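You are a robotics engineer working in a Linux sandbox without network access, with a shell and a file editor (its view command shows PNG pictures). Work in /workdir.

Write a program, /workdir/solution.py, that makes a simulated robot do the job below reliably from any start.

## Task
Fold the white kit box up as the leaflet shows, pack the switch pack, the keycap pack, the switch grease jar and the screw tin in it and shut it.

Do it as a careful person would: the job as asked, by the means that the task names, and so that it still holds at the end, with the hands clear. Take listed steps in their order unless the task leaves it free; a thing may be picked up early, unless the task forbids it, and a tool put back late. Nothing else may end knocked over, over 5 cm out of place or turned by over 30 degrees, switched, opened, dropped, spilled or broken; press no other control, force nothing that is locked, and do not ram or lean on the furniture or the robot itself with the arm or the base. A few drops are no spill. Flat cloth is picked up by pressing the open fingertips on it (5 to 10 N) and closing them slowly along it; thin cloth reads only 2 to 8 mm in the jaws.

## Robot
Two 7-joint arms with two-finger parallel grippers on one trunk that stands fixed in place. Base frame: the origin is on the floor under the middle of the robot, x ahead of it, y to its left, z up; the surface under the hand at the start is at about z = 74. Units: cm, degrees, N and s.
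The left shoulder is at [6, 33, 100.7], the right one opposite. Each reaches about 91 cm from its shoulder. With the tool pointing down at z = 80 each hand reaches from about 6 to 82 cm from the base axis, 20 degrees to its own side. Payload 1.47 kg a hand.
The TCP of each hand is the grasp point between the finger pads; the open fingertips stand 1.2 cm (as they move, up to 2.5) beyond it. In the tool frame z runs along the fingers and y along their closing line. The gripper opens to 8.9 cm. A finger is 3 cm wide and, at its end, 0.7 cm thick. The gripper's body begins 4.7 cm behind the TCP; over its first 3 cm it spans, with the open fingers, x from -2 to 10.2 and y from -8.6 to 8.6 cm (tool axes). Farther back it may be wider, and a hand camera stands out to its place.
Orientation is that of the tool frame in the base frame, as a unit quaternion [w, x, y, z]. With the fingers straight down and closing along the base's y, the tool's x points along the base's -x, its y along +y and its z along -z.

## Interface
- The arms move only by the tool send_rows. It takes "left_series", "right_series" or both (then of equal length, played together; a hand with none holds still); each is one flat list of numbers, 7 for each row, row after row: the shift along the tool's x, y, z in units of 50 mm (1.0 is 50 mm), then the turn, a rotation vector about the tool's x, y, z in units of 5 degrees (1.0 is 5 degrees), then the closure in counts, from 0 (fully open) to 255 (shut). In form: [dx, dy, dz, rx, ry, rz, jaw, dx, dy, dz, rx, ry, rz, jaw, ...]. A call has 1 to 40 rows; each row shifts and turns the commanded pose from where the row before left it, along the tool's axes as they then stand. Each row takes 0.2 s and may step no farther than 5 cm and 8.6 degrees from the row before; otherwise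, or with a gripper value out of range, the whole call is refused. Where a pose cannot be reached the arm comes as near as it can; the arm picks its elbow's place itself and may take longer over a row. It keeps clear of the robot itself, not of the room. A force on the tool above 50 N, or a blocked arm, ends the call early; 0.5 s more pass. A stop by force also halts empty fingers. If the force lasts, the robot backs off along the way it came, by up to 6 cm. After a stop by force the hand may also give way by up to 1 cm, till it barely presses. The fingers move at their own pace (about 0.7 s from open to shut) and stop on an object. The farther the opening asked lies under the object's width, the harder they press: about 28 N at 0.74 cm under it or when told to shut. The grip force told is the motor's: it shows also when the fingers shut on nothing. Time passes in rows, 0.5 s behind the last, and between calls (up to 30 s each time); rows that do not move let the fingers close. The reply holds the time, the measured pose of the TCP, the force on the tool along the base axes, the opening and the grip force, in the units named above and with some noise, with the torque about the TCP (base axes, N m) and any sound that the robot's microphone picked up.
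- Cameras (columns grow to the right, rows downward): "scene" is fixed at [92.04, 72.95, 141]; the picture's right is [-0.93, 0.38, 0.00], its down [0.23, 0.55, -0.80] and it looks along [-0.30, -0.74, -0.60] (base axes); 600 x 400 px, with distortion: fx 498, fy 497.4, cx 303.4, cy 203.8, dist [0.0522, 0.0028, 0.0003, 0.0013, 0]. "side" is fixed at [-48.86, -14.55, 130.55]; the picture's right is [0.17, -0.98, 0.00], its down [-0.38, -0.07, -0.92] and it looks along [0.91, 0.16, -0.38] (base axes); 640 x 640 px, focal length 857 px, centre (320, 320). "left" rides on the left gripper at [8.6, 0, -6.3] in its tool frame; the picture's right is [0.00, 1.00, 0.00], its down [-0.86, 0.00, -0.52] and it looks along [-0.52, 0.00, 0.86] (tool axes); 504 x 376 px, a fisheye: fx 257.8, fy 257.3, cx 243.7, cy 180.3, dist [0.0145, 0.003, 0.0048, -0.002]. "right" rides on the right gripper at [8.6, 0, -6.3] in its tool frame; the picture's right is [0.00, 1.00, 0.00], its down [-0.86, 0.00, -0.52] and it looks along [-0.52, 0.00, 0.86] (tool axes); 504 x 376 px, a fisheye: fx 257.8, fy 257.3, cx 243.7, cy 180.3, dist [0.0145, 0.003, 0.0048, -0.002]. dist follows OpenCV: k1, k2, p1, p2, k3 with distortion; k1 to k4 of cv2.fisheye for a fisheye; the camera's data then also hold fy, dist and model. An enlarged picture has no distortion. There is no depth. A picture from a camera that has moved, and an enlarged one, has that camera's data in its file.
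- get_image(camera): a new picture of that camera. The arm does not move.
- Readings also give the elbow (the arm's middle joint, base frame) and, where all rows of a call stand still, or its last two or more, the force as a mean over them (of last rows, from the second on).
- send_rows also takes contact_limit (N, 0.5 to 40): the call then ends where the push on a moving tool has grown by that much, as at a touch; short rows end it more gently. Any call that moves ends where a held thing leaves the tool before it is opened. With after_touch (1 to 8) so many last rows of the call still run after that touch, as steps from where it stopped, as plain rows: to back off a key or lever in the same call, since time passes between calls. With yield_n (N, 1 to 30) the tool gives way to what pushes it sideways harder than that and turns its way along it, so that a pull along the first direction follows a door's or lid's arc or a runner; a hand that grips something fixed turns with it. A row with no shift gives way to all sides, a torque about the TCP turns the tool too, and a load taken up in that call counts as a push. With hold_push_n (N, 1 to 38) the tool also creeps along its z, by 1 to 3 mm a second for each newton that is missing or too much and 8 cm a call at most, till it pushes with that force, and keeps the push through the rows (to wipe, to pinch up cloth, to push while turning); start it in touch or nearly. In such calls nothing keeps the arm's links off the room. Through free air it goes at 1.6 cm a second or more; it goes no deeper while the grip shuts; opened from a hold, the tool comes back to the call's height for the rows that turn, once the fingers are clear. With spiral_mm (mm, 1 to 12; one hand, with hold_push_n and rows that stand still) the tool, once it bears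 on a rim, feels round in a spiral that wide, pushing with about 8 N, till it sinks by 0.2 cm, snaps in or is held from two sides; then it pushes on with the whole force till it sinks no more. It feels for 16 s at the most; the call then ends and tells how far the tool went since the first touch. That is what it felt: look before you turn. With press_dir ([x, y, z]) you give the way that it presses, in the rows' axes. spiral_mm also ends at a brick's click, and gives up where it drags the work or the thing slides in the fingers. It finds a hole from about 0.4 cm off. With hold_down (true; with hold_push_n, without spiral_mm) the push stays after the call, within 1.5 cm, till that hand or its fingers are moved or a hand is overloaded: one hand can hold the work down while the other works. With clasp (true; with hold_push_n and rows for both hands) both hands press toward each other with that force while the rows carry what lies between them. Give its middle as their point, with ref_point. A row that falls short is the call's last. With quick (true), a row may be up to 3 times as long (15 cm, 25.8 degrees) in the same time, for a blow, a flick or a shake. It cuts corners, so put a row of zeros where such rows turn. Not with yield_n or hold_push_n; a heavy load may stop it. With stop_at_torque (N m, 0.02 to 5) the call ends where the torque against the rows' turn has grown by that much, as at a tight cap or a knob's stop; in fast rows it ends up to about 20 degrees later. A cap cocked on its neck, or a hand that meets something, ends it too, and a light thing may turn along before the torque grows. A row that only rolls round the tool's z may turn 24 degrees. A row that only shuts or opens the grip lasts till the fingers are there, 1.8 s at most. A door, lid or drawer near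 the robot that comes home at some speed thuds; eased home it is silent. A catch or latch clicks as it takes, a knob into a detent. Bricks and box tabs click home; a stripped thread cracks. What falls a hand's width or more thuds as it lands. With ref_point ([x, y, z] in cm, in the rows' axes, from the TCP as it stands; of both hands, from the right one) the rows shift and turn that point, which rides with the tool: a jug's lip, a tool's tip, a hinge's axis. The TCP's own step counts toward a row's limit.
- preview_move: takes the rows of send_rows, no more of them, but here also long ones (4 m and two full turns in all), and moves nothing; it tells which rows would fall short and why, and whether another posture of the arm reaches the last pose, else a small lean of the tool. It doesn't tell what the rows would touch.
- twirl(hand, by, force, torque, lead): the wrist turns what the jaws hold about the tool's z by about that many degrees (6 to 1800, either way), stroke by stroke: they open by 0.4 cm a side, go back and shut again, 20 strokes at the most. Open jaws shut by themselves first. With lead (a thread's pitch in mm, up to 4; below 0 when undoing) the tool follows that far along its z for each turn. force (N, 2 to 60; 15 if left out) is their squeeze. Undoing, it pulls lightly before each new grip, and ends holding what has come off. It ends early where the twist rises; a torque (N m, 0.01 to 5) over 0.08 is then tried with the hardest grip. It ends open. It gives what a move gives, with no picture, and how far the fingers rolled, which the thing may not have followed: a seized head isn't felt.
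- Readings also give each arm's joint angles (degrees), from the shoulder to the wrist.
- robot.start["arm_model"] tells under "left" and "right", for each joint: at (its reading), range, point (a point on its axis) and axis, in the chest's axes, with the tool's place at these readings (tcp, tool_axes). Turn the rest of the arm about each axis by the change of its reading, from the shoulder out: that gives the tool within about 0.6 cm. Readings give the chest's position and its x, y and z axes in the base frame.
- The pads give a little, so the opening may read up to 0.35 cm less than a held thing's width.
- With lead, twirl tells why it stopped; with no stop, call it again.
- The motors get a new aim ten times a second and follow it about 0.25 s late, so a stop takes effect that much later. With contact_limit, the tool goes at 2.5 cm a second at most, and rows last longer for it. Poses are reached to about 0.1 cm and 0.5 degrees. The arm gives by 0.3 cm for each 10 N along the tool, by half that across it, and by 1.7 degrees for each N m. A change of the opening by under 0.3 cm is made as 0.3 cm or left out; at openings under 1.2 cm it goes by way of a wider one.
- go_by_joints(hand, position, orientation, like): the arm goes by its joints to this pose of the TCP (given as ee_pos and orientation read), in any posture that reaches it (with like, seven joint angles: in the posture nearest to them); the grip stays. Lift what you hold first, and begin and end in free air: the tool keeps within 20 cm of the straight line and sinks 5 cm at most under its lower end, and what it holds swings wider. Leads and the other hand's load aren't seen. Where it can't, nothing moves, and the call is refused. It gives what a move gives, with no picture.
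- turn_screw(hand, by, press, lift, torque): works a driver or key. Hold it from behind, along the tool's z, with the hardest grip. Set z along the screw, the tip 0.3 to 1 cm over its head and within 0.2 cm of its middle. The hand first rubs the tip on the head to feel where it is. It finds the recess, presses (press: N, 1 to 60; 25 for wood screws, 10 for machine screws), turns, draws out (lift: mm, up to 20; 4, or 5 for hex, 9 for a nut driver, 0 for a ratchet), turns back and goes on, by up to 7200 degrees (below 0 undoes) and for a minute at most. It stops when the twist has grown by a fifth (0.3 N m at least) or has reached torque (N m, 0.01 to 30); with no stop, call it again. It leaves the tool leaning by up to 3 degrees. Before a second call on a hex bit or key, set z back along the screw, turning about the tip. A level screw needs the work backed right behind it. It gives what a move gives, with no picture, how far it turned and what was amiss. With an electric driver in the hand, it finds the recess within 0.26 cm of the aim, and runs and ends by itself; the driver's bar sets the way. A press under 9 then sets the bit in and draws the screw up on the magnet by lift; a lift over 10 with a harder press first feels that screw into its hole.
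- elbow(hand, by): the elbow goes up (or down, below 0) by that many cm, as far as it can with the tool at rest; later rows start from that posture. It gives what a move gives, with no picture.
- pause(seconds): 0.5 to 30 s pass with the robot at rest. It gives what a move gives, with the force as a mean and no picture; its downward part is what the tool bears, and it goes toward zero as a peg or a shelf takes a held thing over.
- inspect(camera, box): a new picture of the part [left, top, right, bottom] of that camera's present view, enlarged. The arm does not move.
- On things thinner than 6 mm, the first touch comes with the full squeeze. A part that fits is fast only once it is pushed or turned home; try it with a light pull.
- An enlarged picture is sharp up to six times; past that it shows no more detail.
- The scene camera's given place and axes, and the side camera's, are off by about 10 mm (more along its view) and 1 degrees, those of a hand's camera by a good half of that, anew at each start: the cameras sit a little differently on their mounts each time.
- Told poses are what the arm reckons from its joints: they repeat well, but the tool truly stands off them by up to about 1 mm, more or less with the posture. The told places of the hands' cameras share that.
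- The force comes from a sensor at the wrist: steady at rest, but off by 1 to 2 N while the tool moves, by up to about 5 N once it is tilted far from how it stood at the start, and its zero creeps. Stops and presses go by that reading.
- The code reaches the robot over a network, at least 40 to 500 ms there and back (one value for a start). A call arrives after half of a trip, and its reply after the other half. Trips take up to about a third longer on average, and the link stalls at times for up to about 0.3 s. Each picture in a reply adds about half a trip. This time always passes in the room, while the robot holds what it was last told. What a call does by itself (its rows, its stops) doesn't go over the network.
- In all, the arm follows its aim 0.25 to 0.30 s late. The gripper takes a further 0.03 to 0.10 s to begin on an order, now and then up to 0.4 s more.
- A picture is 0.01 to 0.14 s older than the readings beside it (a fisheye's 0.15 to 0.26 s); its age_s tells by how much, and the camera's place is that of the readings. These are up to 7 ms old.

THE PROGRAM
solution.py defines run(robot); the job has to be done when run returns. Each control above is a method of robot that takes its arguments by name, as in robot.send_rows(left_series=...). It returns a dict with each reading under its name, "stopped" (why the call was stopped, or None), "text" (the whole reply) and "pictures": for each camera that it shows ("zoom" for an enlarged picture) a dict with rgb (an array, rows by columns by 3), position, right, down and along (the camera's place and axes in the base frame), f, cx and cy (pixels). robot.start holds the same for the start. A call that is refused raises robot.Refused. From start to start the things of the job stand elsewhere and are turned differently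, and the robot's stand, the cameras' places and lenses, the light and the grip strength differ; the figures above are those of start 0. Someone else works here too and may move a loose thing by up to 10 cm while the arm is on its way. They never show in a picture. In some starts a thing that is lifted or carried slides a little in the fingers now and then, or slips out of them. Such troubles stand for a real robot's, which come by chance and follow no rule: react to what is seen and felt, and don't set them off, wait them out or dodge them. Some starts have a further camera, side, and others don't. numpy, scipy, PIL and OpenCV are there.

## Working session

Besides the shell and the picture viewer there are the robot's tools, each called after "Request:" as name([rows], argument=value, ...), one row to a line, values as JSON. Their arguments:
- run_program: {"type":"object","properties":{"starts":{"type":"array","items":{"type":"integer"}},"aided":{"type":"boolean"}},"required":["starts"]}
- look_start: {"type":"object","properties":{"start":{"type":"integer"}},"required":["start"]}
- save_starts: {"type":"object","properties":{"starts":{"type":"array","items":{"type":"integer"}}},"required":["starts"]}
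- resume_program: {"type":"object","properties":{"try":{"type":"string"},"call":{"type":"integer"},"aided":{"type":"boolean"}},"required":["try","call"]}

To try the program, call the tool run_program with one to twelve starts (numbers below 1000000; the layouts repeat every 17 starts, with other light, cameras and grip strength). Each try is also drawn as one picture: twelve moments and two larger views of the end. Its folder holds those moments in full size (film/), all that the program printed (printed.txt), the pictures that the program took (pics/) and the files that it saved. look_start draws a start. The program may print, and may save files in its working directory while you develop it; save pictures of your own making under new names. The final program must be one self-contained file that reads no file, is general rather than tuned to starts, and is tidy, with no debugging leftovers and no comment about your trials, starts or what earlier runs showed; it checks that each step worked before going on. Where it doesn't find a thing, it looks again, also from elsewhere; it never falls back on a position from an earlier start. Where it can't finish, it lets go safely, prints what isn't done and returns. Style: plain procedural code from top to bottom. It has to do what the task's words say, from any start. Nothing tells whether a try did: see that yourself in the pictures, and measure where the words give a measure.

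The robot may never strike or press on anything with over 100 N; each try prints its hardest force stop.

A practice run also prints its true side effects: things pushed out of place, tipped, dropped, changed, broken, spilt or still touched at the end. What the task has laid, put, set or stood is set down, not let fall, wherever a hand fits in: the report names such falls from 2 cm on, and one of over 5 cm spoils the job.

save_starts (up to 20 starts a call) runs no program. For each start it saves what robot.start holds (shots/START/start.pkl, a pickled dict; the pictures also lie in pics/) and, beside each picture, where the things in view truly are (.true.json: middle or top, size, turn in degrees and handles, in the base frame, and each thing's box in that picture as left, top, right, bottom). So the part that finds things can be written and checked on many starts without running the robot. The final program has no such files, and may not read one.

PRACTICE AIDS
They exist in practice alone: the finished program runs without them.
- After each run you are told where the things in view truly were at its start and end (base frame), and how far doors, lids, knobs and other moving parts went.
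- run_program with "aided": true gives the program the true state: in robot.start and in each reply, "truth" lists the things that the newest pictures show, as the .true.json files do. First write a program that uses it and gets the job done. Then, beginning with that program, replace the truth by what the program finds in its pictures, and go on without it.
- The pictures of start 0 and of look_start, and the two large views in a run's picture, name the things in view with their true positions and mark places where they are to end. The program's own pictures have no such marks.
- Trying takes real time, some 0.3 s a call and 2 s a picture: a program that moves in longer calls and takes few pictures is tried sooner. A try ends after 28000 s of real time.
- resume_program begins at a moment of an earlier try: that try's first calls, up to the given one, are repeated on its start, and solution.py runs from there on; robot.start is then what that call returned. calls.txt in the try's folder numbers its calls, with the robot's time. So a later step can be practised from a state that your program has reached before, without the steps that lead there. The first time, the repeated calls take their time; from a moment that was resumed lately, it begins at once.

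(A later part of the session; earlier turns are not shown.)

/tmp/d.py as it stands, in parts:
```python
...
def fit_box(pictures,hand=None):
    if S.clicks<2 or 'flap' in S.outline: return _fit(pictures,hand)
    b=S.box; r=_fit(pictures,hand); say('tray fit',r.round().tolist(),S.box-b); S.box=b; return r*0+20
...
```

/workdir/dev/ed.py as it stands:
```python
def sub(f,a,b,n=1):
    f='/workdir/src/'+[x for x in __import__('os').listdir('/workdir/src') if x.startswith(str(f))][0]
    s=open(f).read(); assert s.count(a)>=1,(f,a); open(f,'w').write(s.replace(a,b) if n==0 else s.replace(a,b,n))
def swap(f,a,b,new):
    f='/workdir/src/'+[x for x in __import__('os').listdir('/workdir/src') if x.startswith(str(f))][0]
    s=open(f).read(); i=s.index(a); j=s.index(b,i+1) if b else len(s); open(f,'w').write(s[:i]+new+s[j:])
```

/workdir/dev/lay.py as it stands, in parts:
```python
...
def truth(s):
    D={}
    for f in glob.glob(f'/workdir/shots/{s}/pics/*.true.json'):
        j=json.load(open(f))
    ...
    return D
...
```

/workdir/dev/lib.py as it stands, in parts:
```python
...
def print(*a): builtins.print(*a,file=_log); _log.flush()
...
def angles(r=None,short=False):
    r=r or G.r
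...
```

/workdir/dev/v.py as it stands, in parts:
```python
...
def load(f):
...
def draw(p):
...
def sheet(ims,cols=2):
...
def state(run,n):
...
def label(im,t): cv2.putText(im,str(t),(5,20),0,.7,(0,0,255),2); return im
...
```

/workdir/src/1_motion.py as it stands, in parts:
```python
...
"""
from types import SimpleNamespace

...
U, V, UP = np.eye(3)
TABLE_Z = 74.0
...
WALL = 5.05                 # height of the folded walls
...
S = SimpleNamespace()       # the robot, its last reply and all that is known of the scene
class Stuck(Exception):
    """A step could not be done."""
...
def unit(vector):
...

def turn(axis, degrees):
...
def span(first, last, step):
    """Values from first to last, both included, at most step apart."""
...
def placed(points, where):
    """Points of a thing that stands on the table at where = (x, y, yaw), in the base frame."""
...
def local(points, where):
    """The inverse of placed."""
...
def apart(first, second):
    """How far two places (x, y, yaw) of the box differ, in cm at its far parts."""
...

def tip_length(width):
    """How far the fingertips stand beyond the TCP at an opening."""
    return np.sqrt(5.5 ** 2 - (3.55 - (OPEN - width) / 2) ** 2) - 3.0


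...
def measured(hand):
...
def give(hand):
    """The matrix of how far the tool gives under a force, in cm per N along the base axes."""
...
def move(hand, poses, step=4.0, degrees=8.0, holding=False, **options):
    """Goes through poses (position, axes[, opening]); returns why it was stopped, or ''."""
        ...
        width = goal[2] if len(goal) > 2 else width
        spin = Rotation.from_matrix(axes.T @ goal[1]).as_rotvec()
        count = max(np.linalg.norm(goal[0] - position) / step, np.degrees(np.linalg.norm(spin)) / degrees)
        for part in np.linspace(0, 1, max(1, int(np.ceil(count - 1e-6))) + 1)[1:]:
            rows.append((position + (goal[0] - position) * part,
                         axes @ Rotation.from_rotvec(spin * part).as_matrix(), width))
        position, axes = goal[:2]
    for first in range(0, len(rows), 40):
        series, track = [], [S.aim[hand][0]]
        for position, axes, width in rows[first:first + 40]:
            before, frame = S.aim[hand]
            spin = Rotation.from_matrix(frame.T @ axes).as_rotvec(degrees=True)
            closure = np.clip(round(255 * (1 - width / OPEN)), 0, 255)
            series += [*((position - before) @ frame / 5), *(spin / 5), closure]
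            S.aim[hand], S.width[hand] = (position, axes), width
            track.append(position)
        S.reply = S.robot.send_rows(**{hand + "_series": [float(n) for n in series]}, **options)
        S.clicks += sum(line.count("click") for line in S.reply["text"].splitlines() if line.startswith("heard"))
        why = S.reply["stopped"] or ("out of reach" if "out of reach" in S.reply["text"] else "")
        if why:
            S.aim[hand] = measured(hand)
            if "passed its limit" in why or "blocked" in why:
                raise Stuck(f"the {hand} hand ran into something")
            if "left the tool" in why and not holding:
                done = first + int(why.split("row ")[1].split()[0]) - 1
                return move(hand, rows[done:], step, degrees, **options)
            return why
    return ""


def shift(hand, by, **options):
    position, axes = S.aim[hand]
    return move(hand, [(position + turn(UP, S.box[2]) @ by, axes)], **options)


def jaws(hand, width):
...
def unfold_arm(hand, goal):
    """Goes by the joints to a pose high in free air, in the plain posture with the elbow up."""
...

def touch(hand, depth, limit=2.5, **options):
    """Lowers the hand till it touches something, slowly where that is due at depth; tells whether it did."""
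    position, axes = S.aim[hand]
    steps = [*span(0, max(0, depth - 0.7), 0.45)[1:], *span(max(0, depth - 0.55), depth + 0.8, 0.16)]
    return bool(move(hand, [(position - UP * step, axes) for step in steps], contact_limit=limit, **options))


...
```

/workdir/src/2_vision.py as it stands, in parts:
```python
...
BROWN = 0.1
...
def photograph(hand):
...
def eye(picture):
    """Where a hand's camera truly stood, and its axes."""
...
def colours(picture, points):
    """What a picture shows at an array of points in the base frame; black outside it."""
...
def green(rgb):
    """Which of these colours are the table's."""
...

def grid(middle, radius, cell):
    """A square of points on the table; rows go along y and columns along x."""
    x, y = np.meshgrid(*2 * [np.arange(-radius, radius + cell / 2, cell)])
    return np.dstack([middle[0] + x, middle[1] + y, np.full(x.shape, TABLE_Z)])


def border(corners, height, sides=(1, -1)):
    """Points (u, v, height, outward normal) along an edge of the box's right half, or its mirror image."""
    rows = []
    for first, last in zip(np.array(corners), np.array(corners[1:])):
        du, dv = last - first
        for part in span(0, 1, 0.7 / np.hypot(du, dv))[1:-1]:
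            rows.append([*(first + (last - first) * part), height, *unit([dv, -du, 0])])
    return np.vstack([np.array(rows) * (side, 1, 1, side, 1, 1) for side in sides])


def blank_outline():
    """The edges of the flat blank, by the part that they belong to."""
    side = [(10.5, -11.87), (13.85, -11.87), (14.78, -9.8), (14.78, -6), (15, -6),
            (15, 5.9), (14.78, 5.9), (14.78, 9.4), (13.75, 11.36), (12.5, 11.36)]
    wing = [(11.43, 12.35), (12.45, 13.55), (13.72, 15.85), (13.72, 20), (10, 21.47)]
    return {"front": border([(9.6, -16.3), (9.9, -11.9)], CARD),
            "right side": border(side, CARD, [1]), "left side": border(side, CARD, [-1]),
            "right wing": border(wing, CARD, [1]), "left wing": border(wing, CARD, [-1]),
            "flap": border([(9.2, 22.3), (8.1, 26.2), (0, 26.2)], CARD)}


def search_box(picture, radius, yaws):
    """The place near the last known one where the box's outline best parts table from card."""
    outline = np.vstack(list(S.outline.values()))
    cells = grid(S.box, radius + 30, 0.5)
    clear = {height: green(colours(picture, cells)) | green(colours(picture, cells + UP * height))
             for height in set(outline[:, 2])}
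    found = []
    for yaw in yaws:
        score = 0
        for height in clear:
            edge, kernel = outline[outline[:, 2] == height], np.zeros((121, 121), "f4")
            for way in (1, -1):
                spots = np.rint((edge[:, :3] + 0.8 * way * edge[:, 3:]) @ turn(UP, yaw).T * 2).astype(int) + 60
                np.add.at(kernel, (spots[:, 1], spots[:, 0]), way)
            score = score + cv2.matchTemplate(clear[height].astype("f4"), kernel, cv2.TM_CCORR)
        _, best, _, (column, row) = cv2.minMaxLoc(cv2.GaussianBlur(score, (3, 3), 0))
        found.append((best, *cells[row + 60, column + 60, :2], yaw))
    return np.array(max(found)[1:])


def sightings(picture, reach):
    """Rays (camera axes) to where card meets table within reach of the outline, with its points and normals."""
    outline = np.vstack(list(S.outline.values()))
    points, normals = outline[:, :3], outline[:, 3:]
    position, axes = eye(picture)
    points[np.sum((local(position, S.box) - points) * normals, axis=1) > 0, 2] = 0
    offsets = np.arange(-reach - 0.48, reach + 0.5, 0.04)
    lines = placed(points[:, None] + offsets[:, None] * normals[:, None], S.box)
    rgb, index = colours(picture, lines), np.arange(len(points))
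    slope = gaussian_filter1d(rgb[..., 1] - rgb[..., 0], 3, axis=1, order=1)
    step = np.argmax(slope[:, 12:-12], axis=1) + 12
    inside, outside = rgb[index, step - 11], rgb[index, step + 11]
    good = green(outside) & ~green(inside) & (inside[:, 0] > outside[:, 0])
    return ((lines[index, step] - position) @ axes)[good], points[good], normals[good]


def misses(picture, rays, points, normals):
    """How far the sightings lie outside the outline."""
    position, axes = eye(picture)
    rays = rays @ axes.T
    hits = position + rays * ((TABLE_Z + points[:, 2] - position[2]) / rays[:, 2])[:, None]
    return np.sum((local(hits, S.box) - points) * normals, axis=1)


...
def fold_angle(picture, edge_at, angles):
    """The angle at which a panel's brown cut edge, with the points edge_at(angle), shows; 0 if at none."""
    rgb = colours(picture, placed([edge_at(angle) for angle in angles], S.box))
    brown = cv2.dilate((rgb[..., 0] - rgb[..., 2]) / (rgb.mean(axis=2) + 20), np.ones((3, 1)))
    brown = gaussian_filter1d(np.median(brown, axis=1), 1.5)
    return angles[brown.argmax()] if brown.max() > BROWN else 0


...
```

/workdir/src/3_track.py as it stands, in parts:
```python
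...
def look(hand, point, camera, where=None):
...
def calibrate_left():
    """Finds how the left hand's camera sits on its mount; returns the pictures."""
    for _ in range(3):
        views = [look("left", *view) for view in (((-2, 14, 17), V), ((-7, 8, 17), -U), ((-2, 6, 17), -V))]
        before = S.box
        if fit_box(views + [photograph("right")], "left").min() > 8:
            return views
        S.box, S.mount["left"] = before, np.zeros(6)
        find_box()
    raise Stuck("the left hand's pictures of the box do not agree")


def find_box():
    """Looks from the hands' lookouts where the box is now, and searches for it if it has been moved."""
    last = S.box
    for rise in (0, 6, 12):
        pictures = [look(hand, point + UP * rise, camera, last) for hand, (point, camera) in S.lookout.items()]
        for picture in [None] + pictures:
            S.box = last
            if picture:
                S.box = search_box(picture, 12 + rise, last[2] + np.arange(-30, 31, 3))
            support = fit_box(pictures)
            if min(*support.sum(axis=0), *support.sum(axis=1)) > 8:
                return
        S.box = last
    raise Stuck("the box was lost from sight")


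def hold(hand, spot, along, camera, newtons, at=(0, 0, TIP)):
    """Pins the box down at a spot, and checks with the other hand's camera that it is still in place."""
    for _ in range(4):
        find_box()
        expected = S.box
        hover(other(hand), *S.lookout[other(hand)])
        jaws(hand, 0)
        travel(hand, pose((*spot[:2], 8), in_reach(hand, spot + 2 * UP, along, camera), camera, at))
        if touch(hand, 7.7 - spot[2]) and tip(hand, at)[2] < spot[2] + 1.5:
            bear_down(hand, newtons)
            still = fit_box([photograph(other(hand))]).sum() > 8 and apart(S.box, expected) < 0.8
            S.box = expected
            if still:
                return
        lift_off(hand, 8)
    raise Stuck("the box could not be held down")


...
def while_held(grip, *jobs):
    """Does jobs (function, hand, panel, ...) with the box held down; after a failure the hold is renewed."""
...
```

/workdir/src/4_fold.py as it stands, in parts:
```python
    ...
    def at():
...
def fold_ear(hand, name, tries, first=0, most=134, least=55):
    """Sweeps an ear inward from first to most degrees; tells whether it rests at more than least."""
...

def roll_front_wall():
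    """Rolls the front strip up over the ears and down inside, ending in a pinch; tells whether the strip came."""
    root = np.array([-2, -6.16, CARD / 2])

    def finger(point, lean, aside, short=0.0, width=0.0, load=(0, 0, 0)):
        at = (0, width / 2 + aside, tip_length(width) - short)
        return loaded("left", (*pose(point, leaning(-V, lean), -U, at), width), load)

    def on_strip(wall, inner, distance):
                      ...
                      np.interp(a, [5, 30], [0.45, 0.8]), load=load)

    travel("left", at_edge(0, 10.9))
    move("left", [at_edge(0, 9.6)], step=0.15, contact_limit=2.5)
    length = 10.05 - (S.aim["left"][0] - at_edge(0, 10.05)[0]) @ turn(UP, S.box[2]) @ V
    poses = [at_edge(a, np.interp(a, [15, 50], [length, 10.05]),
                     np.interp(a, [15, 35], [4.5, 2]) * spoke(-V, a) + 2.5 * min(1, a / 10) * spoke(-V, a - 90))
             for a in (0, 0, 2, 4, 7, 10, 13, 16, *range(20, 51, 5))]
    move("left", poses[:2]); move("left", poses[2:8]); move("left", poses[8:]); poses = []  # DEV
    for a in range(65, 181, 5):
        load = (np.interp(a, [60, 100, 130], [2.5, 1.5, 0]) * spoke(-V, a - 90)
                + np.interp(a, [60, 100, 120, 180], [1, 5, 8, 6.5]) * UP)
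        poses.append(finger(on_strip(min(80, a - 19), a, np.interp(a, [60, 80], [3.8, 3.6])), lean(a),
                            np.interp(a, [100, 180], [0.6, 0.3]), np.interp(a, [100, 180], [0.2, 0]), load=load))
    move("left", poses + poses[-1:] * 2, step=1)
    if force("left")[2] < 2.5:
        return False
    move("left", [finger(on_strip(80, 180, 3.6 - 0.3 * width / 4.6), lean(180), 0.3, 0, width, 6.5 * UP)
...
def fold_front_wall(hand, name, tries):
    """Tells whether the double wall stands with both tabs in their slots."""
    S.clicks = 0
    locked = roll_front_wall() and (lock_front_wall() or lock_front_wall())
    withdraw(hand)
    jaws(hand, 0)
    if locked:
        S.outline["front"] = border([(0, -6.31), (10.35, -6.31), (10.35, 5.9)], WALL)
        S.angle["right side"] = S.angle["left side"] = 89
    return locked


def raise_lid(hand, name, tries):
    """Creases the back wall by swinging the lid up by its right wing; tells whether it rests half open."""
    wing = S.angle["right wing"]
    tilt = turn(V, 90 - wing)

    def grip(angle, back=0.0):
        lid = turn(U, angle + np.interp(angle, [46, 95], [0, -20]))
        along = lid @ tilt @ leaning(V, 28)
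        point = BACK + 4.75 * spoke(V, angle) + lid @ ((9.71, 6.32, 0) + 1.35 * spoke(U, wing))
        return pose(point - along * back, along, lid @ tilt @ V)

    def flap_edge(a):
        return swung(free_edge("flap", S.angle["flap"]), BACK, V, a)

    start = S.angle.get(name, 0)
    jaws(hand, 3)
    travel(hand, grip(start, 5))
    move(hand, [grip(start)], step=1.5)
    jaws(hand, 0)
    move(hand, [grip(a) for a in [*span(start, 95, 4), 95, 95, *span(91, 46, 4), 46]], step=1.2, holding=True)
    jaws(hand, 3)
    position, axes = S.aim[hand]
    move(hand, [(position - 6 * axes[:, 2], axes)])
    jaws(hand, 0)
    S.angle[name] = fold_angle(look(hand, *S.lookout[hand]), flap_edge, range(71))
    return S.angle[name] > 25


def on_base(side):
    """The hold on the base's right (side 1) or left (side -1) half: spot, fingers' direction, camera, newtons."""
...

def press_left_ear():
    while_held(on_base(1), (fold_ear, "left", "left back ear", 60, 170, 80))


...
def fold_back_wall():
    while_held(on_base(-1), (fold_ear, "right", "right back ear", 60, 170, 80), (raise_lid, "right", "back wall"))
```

View /workdir/dev/m.png

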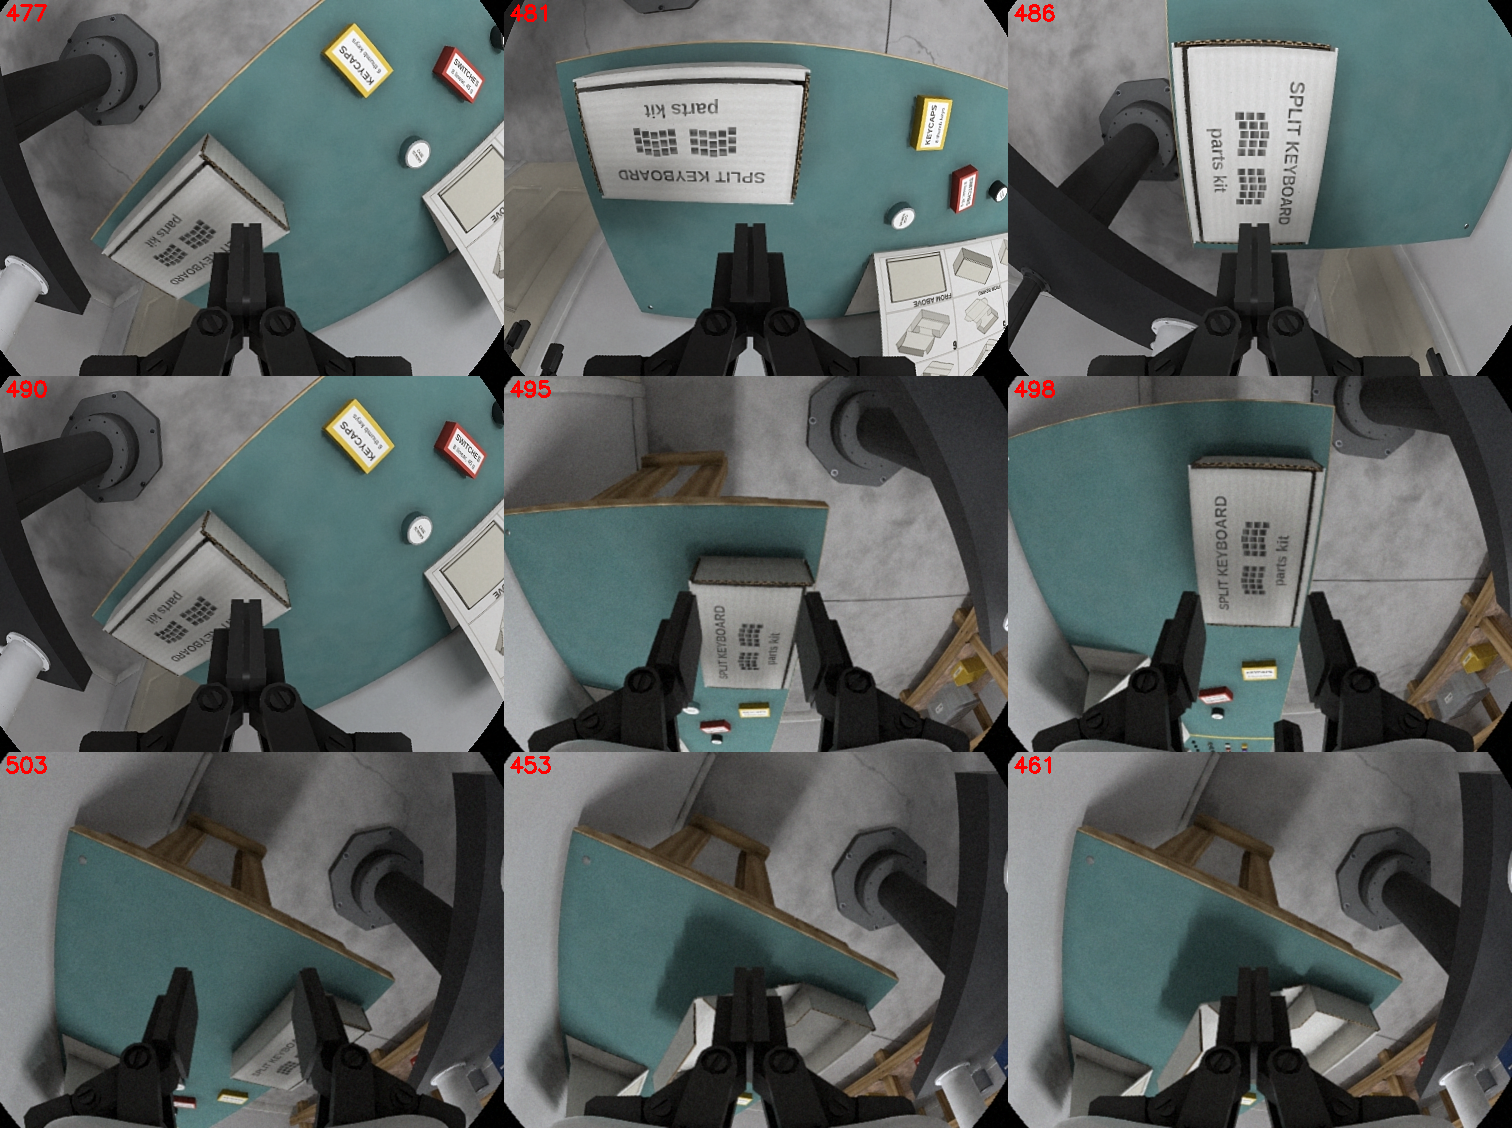

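```bash
cd /workdir; cp -r src /tmp/src_057; cat > /tmp/e.py <<'E'
exec(open('/workdir/dev/ed.py').read())
sub(1,'''            if "left the tool" in why and not holding:
                done = first + int(why.split("row ")[1].split()[0]) - 1
                return move(hand, rows[done:], step, degrees, **options)
            return why
''','''            if why == "out of reach" or ("left the tool" in why and not holding):
                row = first + int(re.search(r"row (\\d+)", S.reply["stopped"] or S.reply["text"])[1]) - 1
                if why != "out of reach":
                    return move(hand, rows[row:], step, degrees, **options)
                if distance(S.aim[hand], rows[row]) < 1.5:
                    return move(hand, rows[row + 1:], step, degrees, holding, **options)
            return why
''')
sub(1,"        series, track = [], [S.aim[hand][0]]\n","        series = []\n")
sub(1,"            track.append(position)\n","")
sub(1,"from types import","import re\nfrom types import")
sub(1,'''def tip_length(''','''def distance(first, second):
    """How far two poses differ, in cm at a point near the tool."""
    return np.linalg.norm(first[0] - second[0]) + 10 * np.linalg.norm(first[1] - second[1])


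def tip_length(''')
swap(1,'''        S.aim[hand] = measured(hand)
        miss =''','def touch','''        S.aim[hand] = measured(hand)
        wound_up = abs(S.reply[hand + "_joint angles"][2]) > 30
        if not why and (again or not wound_up):
            if distance(S.aim[hand], goal) > 0.15:
                move(hand, [goal[:2]])
            S.give[hand] = give(hand)
            return ""
        if again or why not in ("", "out of reach"):
            raise Stuck(f"the {hand} hand could not get to its place ({why})")
        high = (np.r_[S.aim[hand][0][:2], max(S.aim[hand][0][2], TABLE_Z + 22)], S.aim[hand][1])
        move(hand, [high])
        unfold_arm(hand, S.aim[hand])


''')
sub(4,'''    move("left", poses[:2]); move("left", poses[2:8]); move("left", poses[8:]); poses = []  # DEV\n''','')
sub(3,'''        if fit_box(views + [photograph("right")], "left").min() > 8:
''','''        support = fit_box(views + [photograph("right")], "left")
        if min(support[:3].min(), support[3].sum()) > 8:
''')
sub(2,'''def grid(''','''def brown(rgb):
    """How much these colours are like the card's cut edge."""
    return (rgb[..., 0] - rgb[..., 2]) / (rgb.mean(axis=-1) + 20)


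def grid(''')
sub(2,'''    brown = cv2.dilate((rgb[..., 0] - rgb[..., 2]) / (rgb.mean(axis=2) + 20), np.ones((3, 1)))
    brown = gaussian_filter1d(np.median(brown, axis=1), 1.5)
    return angles[brown.argmax()] if brown.max() > BROWN else 0
''','''    shown = gaussian_filter1d(np.median(cv2.dilate(brown(rgb), np.ones((3, 1))), axis=1), 1.5)
    return angles[shown.argmax()] if shown.max() > BROWN else 0
''')
E
python3 /tmp/e.py; grep -h "out of reach" runs/057_*/log.txt | cut -c1-260 | sort | uniq | head -20; grep -h "left the tool" runs/05[57]_*/log.txt | cut -c1-200 | head -3
cat > /tmp/a.py <<'E'
exec(open('/workdir/dev/v.py').read())
r='057_start1'
ims=[]
for n in (424,429,433,442,450,368):
    p=state(r,n)
    c=placed(np.dstack([*np.meshgrid(np.arange(-14,14,.06),np.arange(12,-10,-.06)),np.full((367,467),5.0)]),S.box)
    rgb=colours(p,c); b=brown(cv2.GaussianBlur(rgb,(0,0),1.5))
    im=np.uint8(rgb[...,::-1].clip(0,255)); g=cv2.cvtColor(np.uint8((b*600).clip(0,255)),8)
    for x in (im,g):
        for u,v in ((-10.15,-5.8),(10.15,-5.8),(-10.15,5.83),(10.15,5.83),(-6.8,5.83),(6.8,5.83)): cv2.circle(x,(int((u+14)/.06),int((12-v)/.06)),2,(0,0,255),-1)
    ims.append(label(np.vstack([im,g]),n))
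sheet(ims,3)
E
python3 /tmp/a.py
```

```text
  >> 149 ['left hand out of reach, approached as far as the arm can: row 6 (row 6: the arm would meet the other arm; short by 2.1 cm and 3.0 degrees)']
  >> 150 ['left hand out of reach, approached as far as the arm can: row 1 (row 1: the arm would meet the other arm; short by 3.4 cm and 0.0 degrees)']
  >> 151 ['left hand out of reach, approached as far as the arm can: row 3 (row 3: the arm would meet the other arm; short by 3.1 cm and 5.0 degrees)']
  >> 159 ['left hand out of reach, approached as far as the arm can: row 22 (row 22: joint 1 at its end (1 is at the shoulder); short by 0.4 cm and 0.0 degrees)']
  >> 160 ['left hand out of reach, approached as far as the arm can: row 3 (row 3: joint 1 at its end (1 is at the shoulder); short by 0.6 cm and 1.0 degrees)']
  >> 223 ['left hand out of reach, approached as far as the arm can: row 17 (row 17: joint 1 at its end (1 is at the shoulder); short by 0.3 cm and 2.0 degrees)']
  >> 224 ['left hand out of reach, approached as far as the arm can: row 2 (row 2: joint 1 at its end (1 is at the shoulder); short by 0.7 cm and 0.0 degrees)']
  >> 268 ['left hand out of reach, approached as far as the arm can: row 6 (row 6: joint 1 at its end (1 is at the shoulder); short by 1.9 cm and 5.0 degrees)']
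  >> 269 ['left hand out of reach, approached as far as the arm can: row 1 (row 1: joint 1 at its end (1 is at the shoulder); short by 2.0 cm and 0.0 degrees)']
<run_path>.Stuck: the left hand could not get to its place (out of reach)
>> 152 ['left hand out of reach, approached as far as the arm can: row 2 (row 2: the arm would meet the other arm; short by 0.9 cm and 0.0 degrees)']
>> 153 ['left hand out of reach, approached as far as the arm can: row 1 (row 1: the arm would meet the other arm; short by 2.3 cm and 0.0 degrees)']
>> 154 ['left hand out of reach, approached as far as the arm can: row 1 (row 1: the arm would meet the other arm; short by 3.4 cm and 0.0 degrees)']
>> 155 ['left hand out of reach, approached as far as the arm can: row 1 (row 1: the arm would meet the other arm; short by 2.3 cm and 0.0 degrees)']
```

View /workdir/dev/m.png

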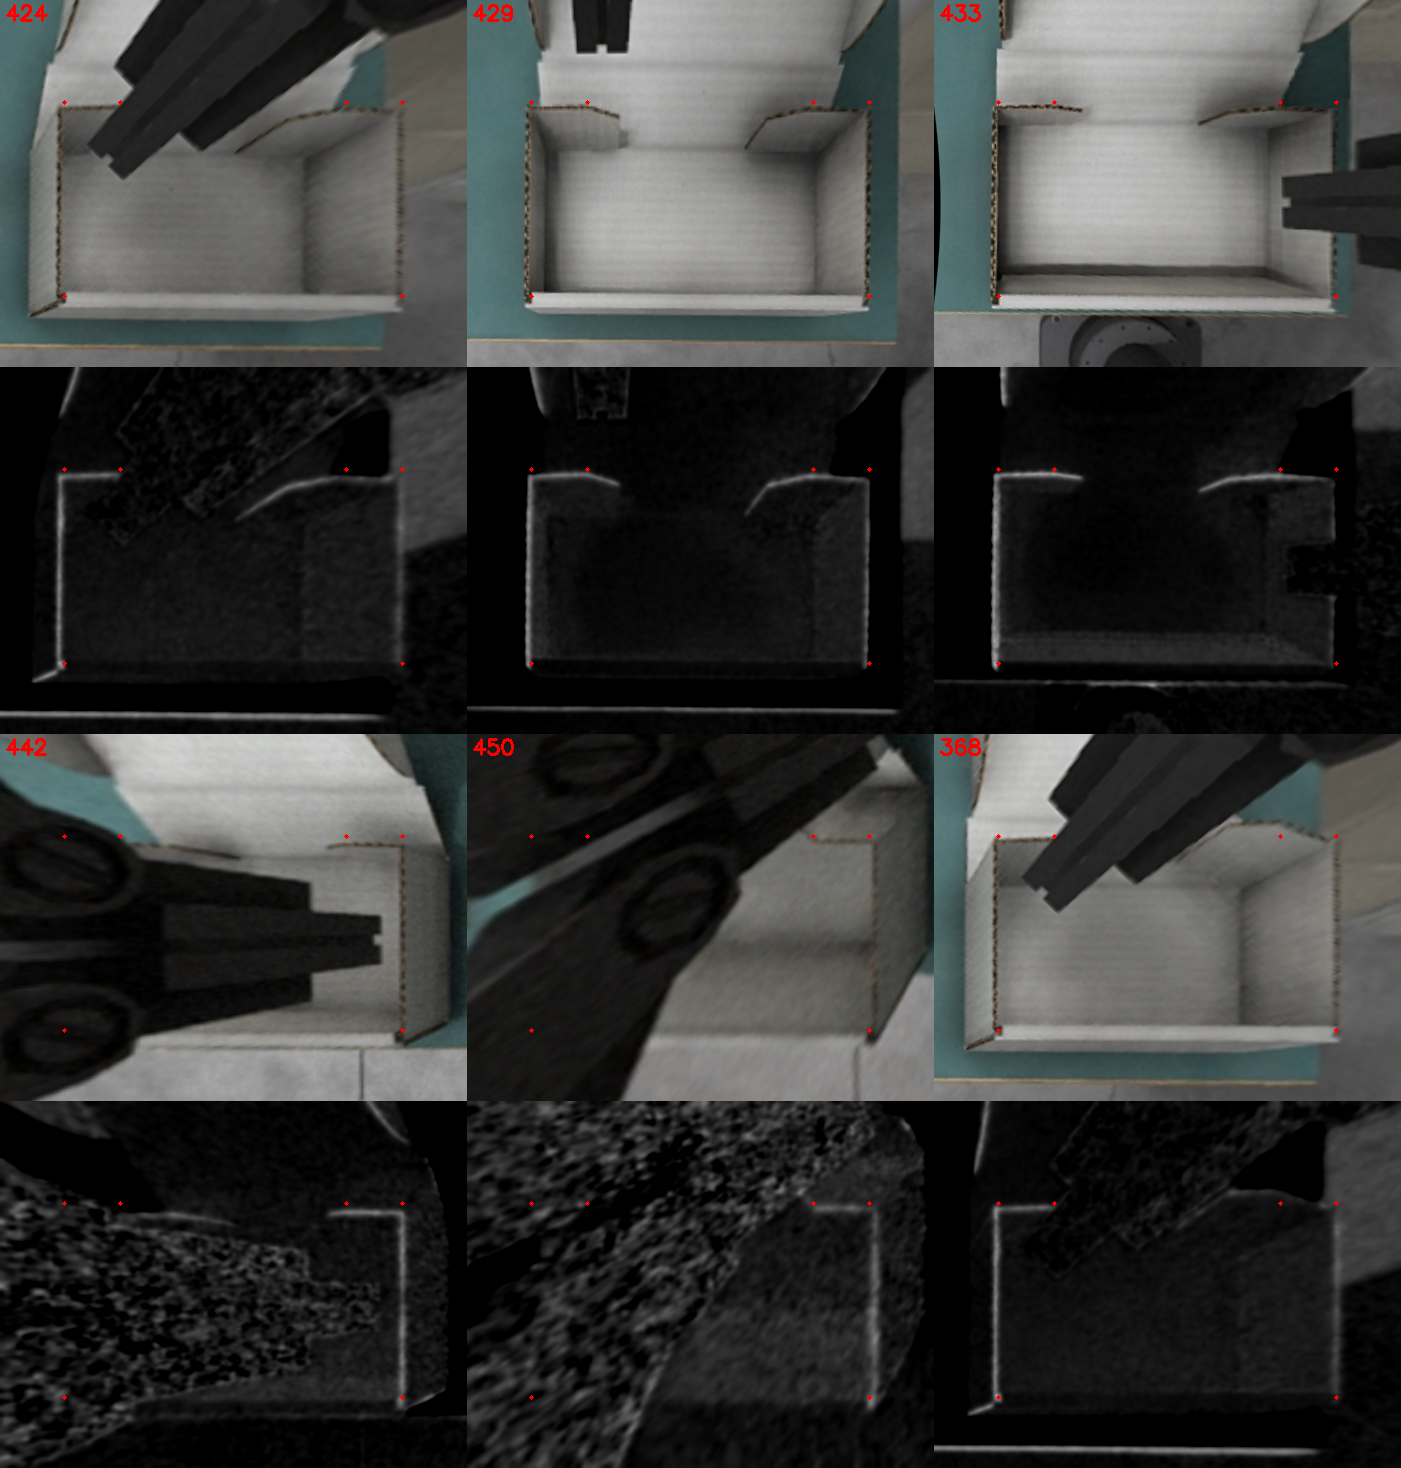

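```bash
cd /workdir; cat > /tmp/e.py <<'E'
exec(open('/workdir/dev/ed.py').read())
swap(2,'def border','def blank_outline','''def border(corners, height, sides=(1, -1), cut=False, step=0.7):
    """Points (u, v, height, outward normal, cut) along an edge of the box's right half, or its mirror image.

    A cut edge shows as a brown line; any other as the place where card ends and table begins.
    """
    rows = []
    for first, last in zip(np.array(corners), np.array(corners[1:])):
        du, dv = last - first
        for part in span(0, 1, step / np.hypot(du, dv))[1:-1]:
            rows.append([*(first + (last - first) * part), height, *unit([dv, -du, 0]), cut])
    return np.vstack([np.array(rows) * (side, 1, 1, side, 1, 1, 1) for side in sides])


''')
swap(2,'def search_box','def misses','''def search_box(picture, radius, yaws):
    """The place near the last known one where the box's outline best matches the picture."""
    outline = np.vstack(list(S.outline.values()))
    cells = grid(S.box, radius + 30, 0.5)
    lines = cv2.dilate(np.float32(brown(cv2.blur(picture["rgb"], (3, 3))) > BROWN), np.ones((5, 5)))
    layers = []
    for height, cut in np.unique(outline[:, [2, 6]], axis=0):
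        shown = (colours(dict(picture, rgb=lines), cells + UP * height) if cut
                 else green(colours(picture, cells)) | green(colours(picture, cells + UP * height)))
        layers.append((np.float32(shown), outline[(outline[:, 2] == height) & (outline[:, 6] == cut)], cut))
    found = []
    for yaw in yaws:
        score = 0
        for shown, edge, cut in layers:
            kernel = np.zeros((121, 121), "f4")
            for weight, out in ((1, 0 if cut else 0.8), (-1, -0.8)):
                spots = np.rint((edge[:, :3] + out * edge[:, 3:6]) @ turn(UP, yaw).T * 2).astype(int) + 60
                np.add.at(kernel, (spots[:, 1], spots[:, 0]), weight)
            score = score + cv2.matchTemplate(shown, kernel, cv2.TM_CCORR)
        _, best, _, (column, row) = cv2.minMaxLoc(cv2.GaussianBlur(score, (3, 3), 0))
        found.append((best, *cells[row + 60, column + 60, :2], yaw))
    return np.array(max(found)[1:])


def sightings(picture, reach):
    """Rays (camera axes) to the edges that show within reach of the outline, with its points and normals."""
    outline = np.vstack(list(S.outline.values()))
    points, normals, cut = outline[:, :3], outline[:, 3:6], outline[:, 6] > 0
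    position, axes = eye(picture)
    points[~cut & (np.sum((local(position, S.box) - points) * normals, axis=1) > 0), 2] = 0
    offsets = np.arange(-reach - 0.48, reach + 0.5, 0.04)
    lines = placed(points[:, None] + offsets[:, None] * normals[:, None], S.box)
    rgb, index = colours(picture, lines), np.arange(len(points))
    signal = np.where(cut[:, None], brown(gaussian_filter1d(rgb, 2.5, axis=1)),
                      gaussian_filter1d(rgb[..., 1] - rgb[..., 0], 3, axis=1, order=1))
    step = np.argmax(signal[:, 12:-12], axis=1) + 12
    inside, outside = rgb[index, step - 11], rgb[index, step + 11]
    good = np.where(cut, (signal[index, step] > BROWN + np.maximum(0, brown(inside))) & (inside[:, 0] > 45),
                    green(outside) & ~green(inside) & (inside[:, 0] > outside[:, 0]))
    return ((lines[index, step] - position) @ axes)[good], points[good], normals[good]


''')
sub(4,'''        S.angle["right side"] =''','''        S.outline["rim"] = border([(10.2, -5.8), (10.2, 5.4)], WALL - 0.1, cut=True)
        S.angle["right side"] =''')
sub(4,'''def press_left_ear():
    while_held(on_base(1), (fold_ear, "left", "left back ear", 60, 170, 80))
''','''def press_left_ear():
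    while_held(on_base(1), (press_ear, "left", "left back ear"))
''')
sub(4,'(fold_ear, "right", "right back ear", 60, 170, 80)','(press_ear, "right", "right back ear")')
sub(4,'''def roll_front_wall''','''def press_ear(hand, name, tries):
    """Bends a back ear so far over that it stays square to its side; tells whether it does."""
    if not fold_ear(hand, name, tries, 60, 170, 80):
        return False
    S.outline[name] = border([(10, 5.68), (6.8, 5.68)], WALL - 0.25, [1 if hand == "right" else -1], True, 0.25)
    return True


def roll_front_wall''')
sub(4,"look(hand, *S.lookout[hand]), flap_edge","look(hand, np.array([14, 6, 20]), U), flap_edge")
sub(3,"apart(S.box, expected) < 0.8","apart(S.box, expected) < 1.2")
E
python3 /tmp/e.py
cat > /tmp/a.py <<'E'
exec(open('/workdir/dev/v.py').read())
r='057_start1'
def outl(ears=2):
    o={'front':border([(0, -6.31), (10.35, -6.31), (10.35, 5.9)], WALL),'rim':border([(10.2, -5.8), (10.2, 5.4)], WALL - 0.1, cut=True)}
    o['e']=border([(10, 5.68), (6.8, 5.68)], WALL - 0.25, [-1,1][:ears], True, 0.25); return o
ims=[]
for ns in ([424],[429],[433],[442],[445],[450],[453,455],[461],[365,368],[373],[405]):
    ps=[state(r,n) for n in ns]; S.outline=outl(1 if ns[0]<380 else 2); t=S.truth['white kit box']; b0=S.box
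    def err(): return np.r_[local([*t['centre'][:2],74],S.box)[:2],(t['yaw']-S.box[2]+180)%360-180]
    e0=err(); s=fit_box(ps); print(ns,s.round().tolist(),e0,err(),end=' | ')
    ims.append(label(cv2.resize(draw(ps[-1]),None,fx=.75,fy=.75),ns))
    S.outline.pop('front'); s=fit_box(ps); print('rim only',s.round().tolist(),err(),end=' | ')
    S.outline=outl(1 if ns[0]<380 else 2); S.box=b0+(5,-4,12); S.box=search_box(ps[-1],12,S.box[2]+np.arange(-30,31,3)); print('search',err())
sheet(ims[:9],3)
E
python3 /tmp/a.py
```

```text
[424] [[32.0, 40.0]] [-0.23 -0.2  -0.76] [-0.1  -0.06 -0.09] | rim only [[16.0, 14.0]] [-0.01 -0.09 -0.14] | search [-0.23 -0.2  -0.76]
[429] [[50.0, 47.0]] [-0.23 -0.2  -0.76] [-0.04 -0.07 -0.21] | rim only [[16.0, 19.0]] [-0.08 -0.14 -0.37] | search [ 0.13  0.14 -0.76]
[433] [[20.0, 20.0]] [-0.23 -0.2  -0.76] [ 0.02 -0.08 -0.27] | rim only [[9.0, 19.0]] [-0.04 -0.08 -0.24] | search [0.12 0.15 2.24]
[442] [[18.0, 12.0]] [-0.23 -0.2  -0.76] [-0.08  0.04 -0.43] | rim only [[11.0, 12.0]] [-0.11  0.05 -0.5 ] | search [ 0.13  0.14 -0.76]
[445] [[27.0, 13.0]] [-0.23 -0.2  -0.76] [-0.03 -0.05 -0.99] | rim only [[15.0, 12.0]] [-0.05 -0.05 -0.99] | search [ 0.13  0.14 -0.76]
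[450] [[8.0, 5.0]] [-0.23 -0.2  -0.76] [-0.18  0.39 -3.06] | rim only [[1.0, 6.0]] [-0.34  0.41 -3.3 ] | search [-0.22  0.5  -0.76]
[453, 455] [[6.0, 7.0], [32.0, 38.0]] [-0.23 -0.2  -0.76] [-0.11 -0.04 -0.09] | rim only [[0.0, 6.0], [16.0, 11.0]] [ 0.   -0.04 -0.04] | search [-0.23 -0.2  -0.76]
[461] [[12.0, 8.0]] [-0.23 -0.2  -0.76] [-0.23  0.41 -1.12] | rim only [[6.0, 7.0]] [-0.32  0.4  -1.08] | search [-0.22  0.5  -0.76]
[365, 368] [[9.0, 0.0], [32.0, 37.0]] [-0.09 -0.06 -0.76] [-0.09 -0.04 -0.41] | rim only [[0.0, 0.0], [15.0, 10.0]] [-0.   -0.09 -0.38] | search [-0.09 -0.06 -0.76]
[373] [[11.0, 0.0]] [-0.09 -0.06 -0.76] [-0.24 -0.06 -0.94] | rim only [[8.0, 0.0]] [-0.37 -0.07  0.29] | search [-0.1  -1.48 -0.76]
[405] [[14.0, 4.0]] [-0.16 -0.13 -0.76] [-0.41  0.02 -0.67] | rim only [[6.0, 6.0]] [-0.36 -0.07  0.19] | search [-0.15  0.57 -0.76]
```

View /workdir/dev/m.png

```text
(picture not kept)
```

```bash
cd /workdir; cat > /tmp/e.py <<'E'
exec(open('/workdir/dev/ed.py').read())
sub(2,"signal[index, step] > BROWN + np.maximum(0, brown(inside))","signal[index, step] > np.maximum(BROWN, 0.06 + brown(inside))")
sub(3,"if min(*support.sum(axis=0), *support.sum(axis=1)) > 8:","if support.sum(axis=0).min() > 8 and support.sum(axis=1).min() > 5:")
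sub(3,".sum() > 8 and apart",".sum() > 5 and apart")
E
python3 /tmp/e.py; python3 /tmp/a.py | cut -c1-150; ls runs/049_start8/pics runs/049_start15/pics | head -60; python3 - <<'E'
import json
d=json.load(open('/workdir/shots/8/pics/000_scene.true.json'))
for t in (d if isinstance(d,list) else d.get('things',d)): 
    if 'now' not in t: print(t)
E
```

```text
[424] [[39.0, 44.0]] [-0.23 -0.2  -0.76] [-0.1  -0.06 -0.11] | rim only [[23.0, 17.0]] [-0.03 -0.09 -0.02] | search [-0.23 -0.2  -0.76]
[429] [[56.0, 52.0]] [-0.23 -0.2  -0.76] [-0.04 -0.07 -0.21] | rim only [[27.0, 24.0]] [-0.06 -0.11 -0.16] | search [ 0.13  0.14 -0.76]
[433] [[21.0, 21.0]] [-0.23 -0.2  -0.76] [ 0.02 -0.07 -0.22] | rim only [[10.0, 21.0]] [-0.03 -0.07 -0.18] | search [0.12 0.15 2.24]
[442] [[20.0, 12.0]] [-0.23 -0.2  -0.76] [-0.09  0.04 -0.37] | rim only [[14.0, 12.0]] [-0.11  0.06 -0.55] | search [ 0.13  0.14 -0.76]
[445] [[28.0, 16.0]] [-0.23 -0.2  -0.76] [-0.03 -0.04 -1.  ] | rim only [[15.0, 17.0]] [-0.06 -0.04 -0.98] | search [ 0.13  0.14 -0.76]
[450] [[17.0, 10.0]] [-0.23 -0.2  -0.76] [-0.38 -0.02 -0.38] | rim only [[7.0, 14.0]] [-0.32  0.42 -3.19] | search [-0.22  0.5  -0.76]
[453, 455] [[7.0, 12.0], [33.0, 41.0]] [-0.23 -0.2  -0.76] [-0.12 -0.04 -0.12] | rim only [[0.0, 12.0], [22.0, 13.0]] [-0.04 -0.06 -0.09] | search [-0
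[461] [[22.0, 12.0]] [-0.23 -0.2  -0.76] [-0.29  0.41 -1.05] | rim only [[14.0, 12.0]] [-0.3   0.4  -1.04] | search [-0.22  0.5  -0.76]
[365, 368] [[12.0, 0.0], [38.0, 38.0]] [-0.09 -0.06 -0.76] [-0.11 -0.05 -0.4 ] | rim only [[0.0, 0.0], [20.0, 11.0]] [-0.03 -0.04 -0.14] | search [-0.
[373] [[17.0, 0.0]] [-0.09 -0.06 -0.76] [-0.31 -0.07  0.23] | rim only [[11.0, 0.0]] [-0.36 -0.07  0.18] | search [-0.1  -1.48 -0.76]
[405] [[26.0, 12.0]] [-0.16 -0.13 -0.76] [-0.38  0.07 -0.91] | rim only [[15.0, 12.0]] [-0.39  0.01 -0.52] | search [-0.15  0.57 -0.76]
runs/049_start15/pics:
000_left.json
000_left.png
000_right.json
000_right.png
000_scene.json
000_scene.png
000_side.json
000_side.png
007_right.json
007_right.png
012_right.json
012_right.png
017_right.json
017_right.png
025_left.json
025_left.png
030_left.json
030_left.png
034_left.json
034_left.png
040_left.json
040_left.png
045_left.json
045_left.png
050_left.json
050_left.png
055_left.json
055_left.png

runs/049_start8/pics:
000_left.json
000_left.png
000_right.json
000_right.png
000_scene.json
000_scene.png
000_side.json
000_side.png
007_right.json
007_right.png
011_right.json
011_right.png
016_right.json
016_right.png
023_left.json
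023_left.png
029_left.json
029_left.png
034_left.json
034_left.png
039_left.json
039_left.png
043_left.json
043_left.png
{'name': 'white kit box', 'centre': [50.3, -27.3, 74.1], 'size': [20.3, 12.3, 0.3], 'yaw': -149.0, 'tilt': 0, 'foot_top_z': [74.0, 74.3], 'box': [256, 249, 381, 366]}
{'name': 'switch pack', 'centre': [65.8, -13.8, 74.9], 'size': [6.6, 3.6, 1.9], 'yaw': 46.0, 'tilt': 0, 'foot_top_z': [74.0, 75.9], 'box': [226, 214, 263, 248]}
{'name': 'white kit box inside', 'top': [50.3, -27.5, 74.3], 'size': [17.6, 8.6], 'yaw': -149.0}
{'name': 'keycap pack', 'centre': [80.5, -1.3, 74.8], 'size': [6.2, 4.2, 1.6], 'yaw': -22.0, 'tilt': 0, 'foot_top_z': [74.0, 75.6], 'box': [173, 165, 206, 193]}
{'name': 'switch grease jar', 'centre': [61.8, -1.2, 75.0], 'size': [3.2, 3.2, 2.0], 'yaw': 152.0, 'tilt': 0, 'foot_top_z': [74.0, 76.0], 'box': [165, 235, 184, 255]}
{'name': 'screw tin', 'centre': [68.3, -5.1, 74.8], 'size': [3.8, 3.8, 1.7], 'yaw': 82.0, 'tilt': 0, 'foot_top_z': [74.0, 75.7], 'box': [190, 211, 210, 231]}
```

```bash
cd /workdir; python3 - <<'E'
import cv2,glob,numpy as np
fs=[f for r in ('049_start8','049_start15') for f in sorted(glob.glob(f'runs/{r}/pics/*left.png')) if '/000_' not in f][:12]
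ims=[cv2.imread(f) for f in fs]
for i,f in zip(ims,fs): cv2.putText(i,f[5:],(5,20),0,.5,(0,0,255),1)
ims+= [ims[0]*0]*(-len(ims)%3)
cv2.imwrite('dev/m.png',np.vstack([np.hstack(ims[k:k+3]) for k in range(0,len(ims),3)]))
E
```

```text
(no output)
```

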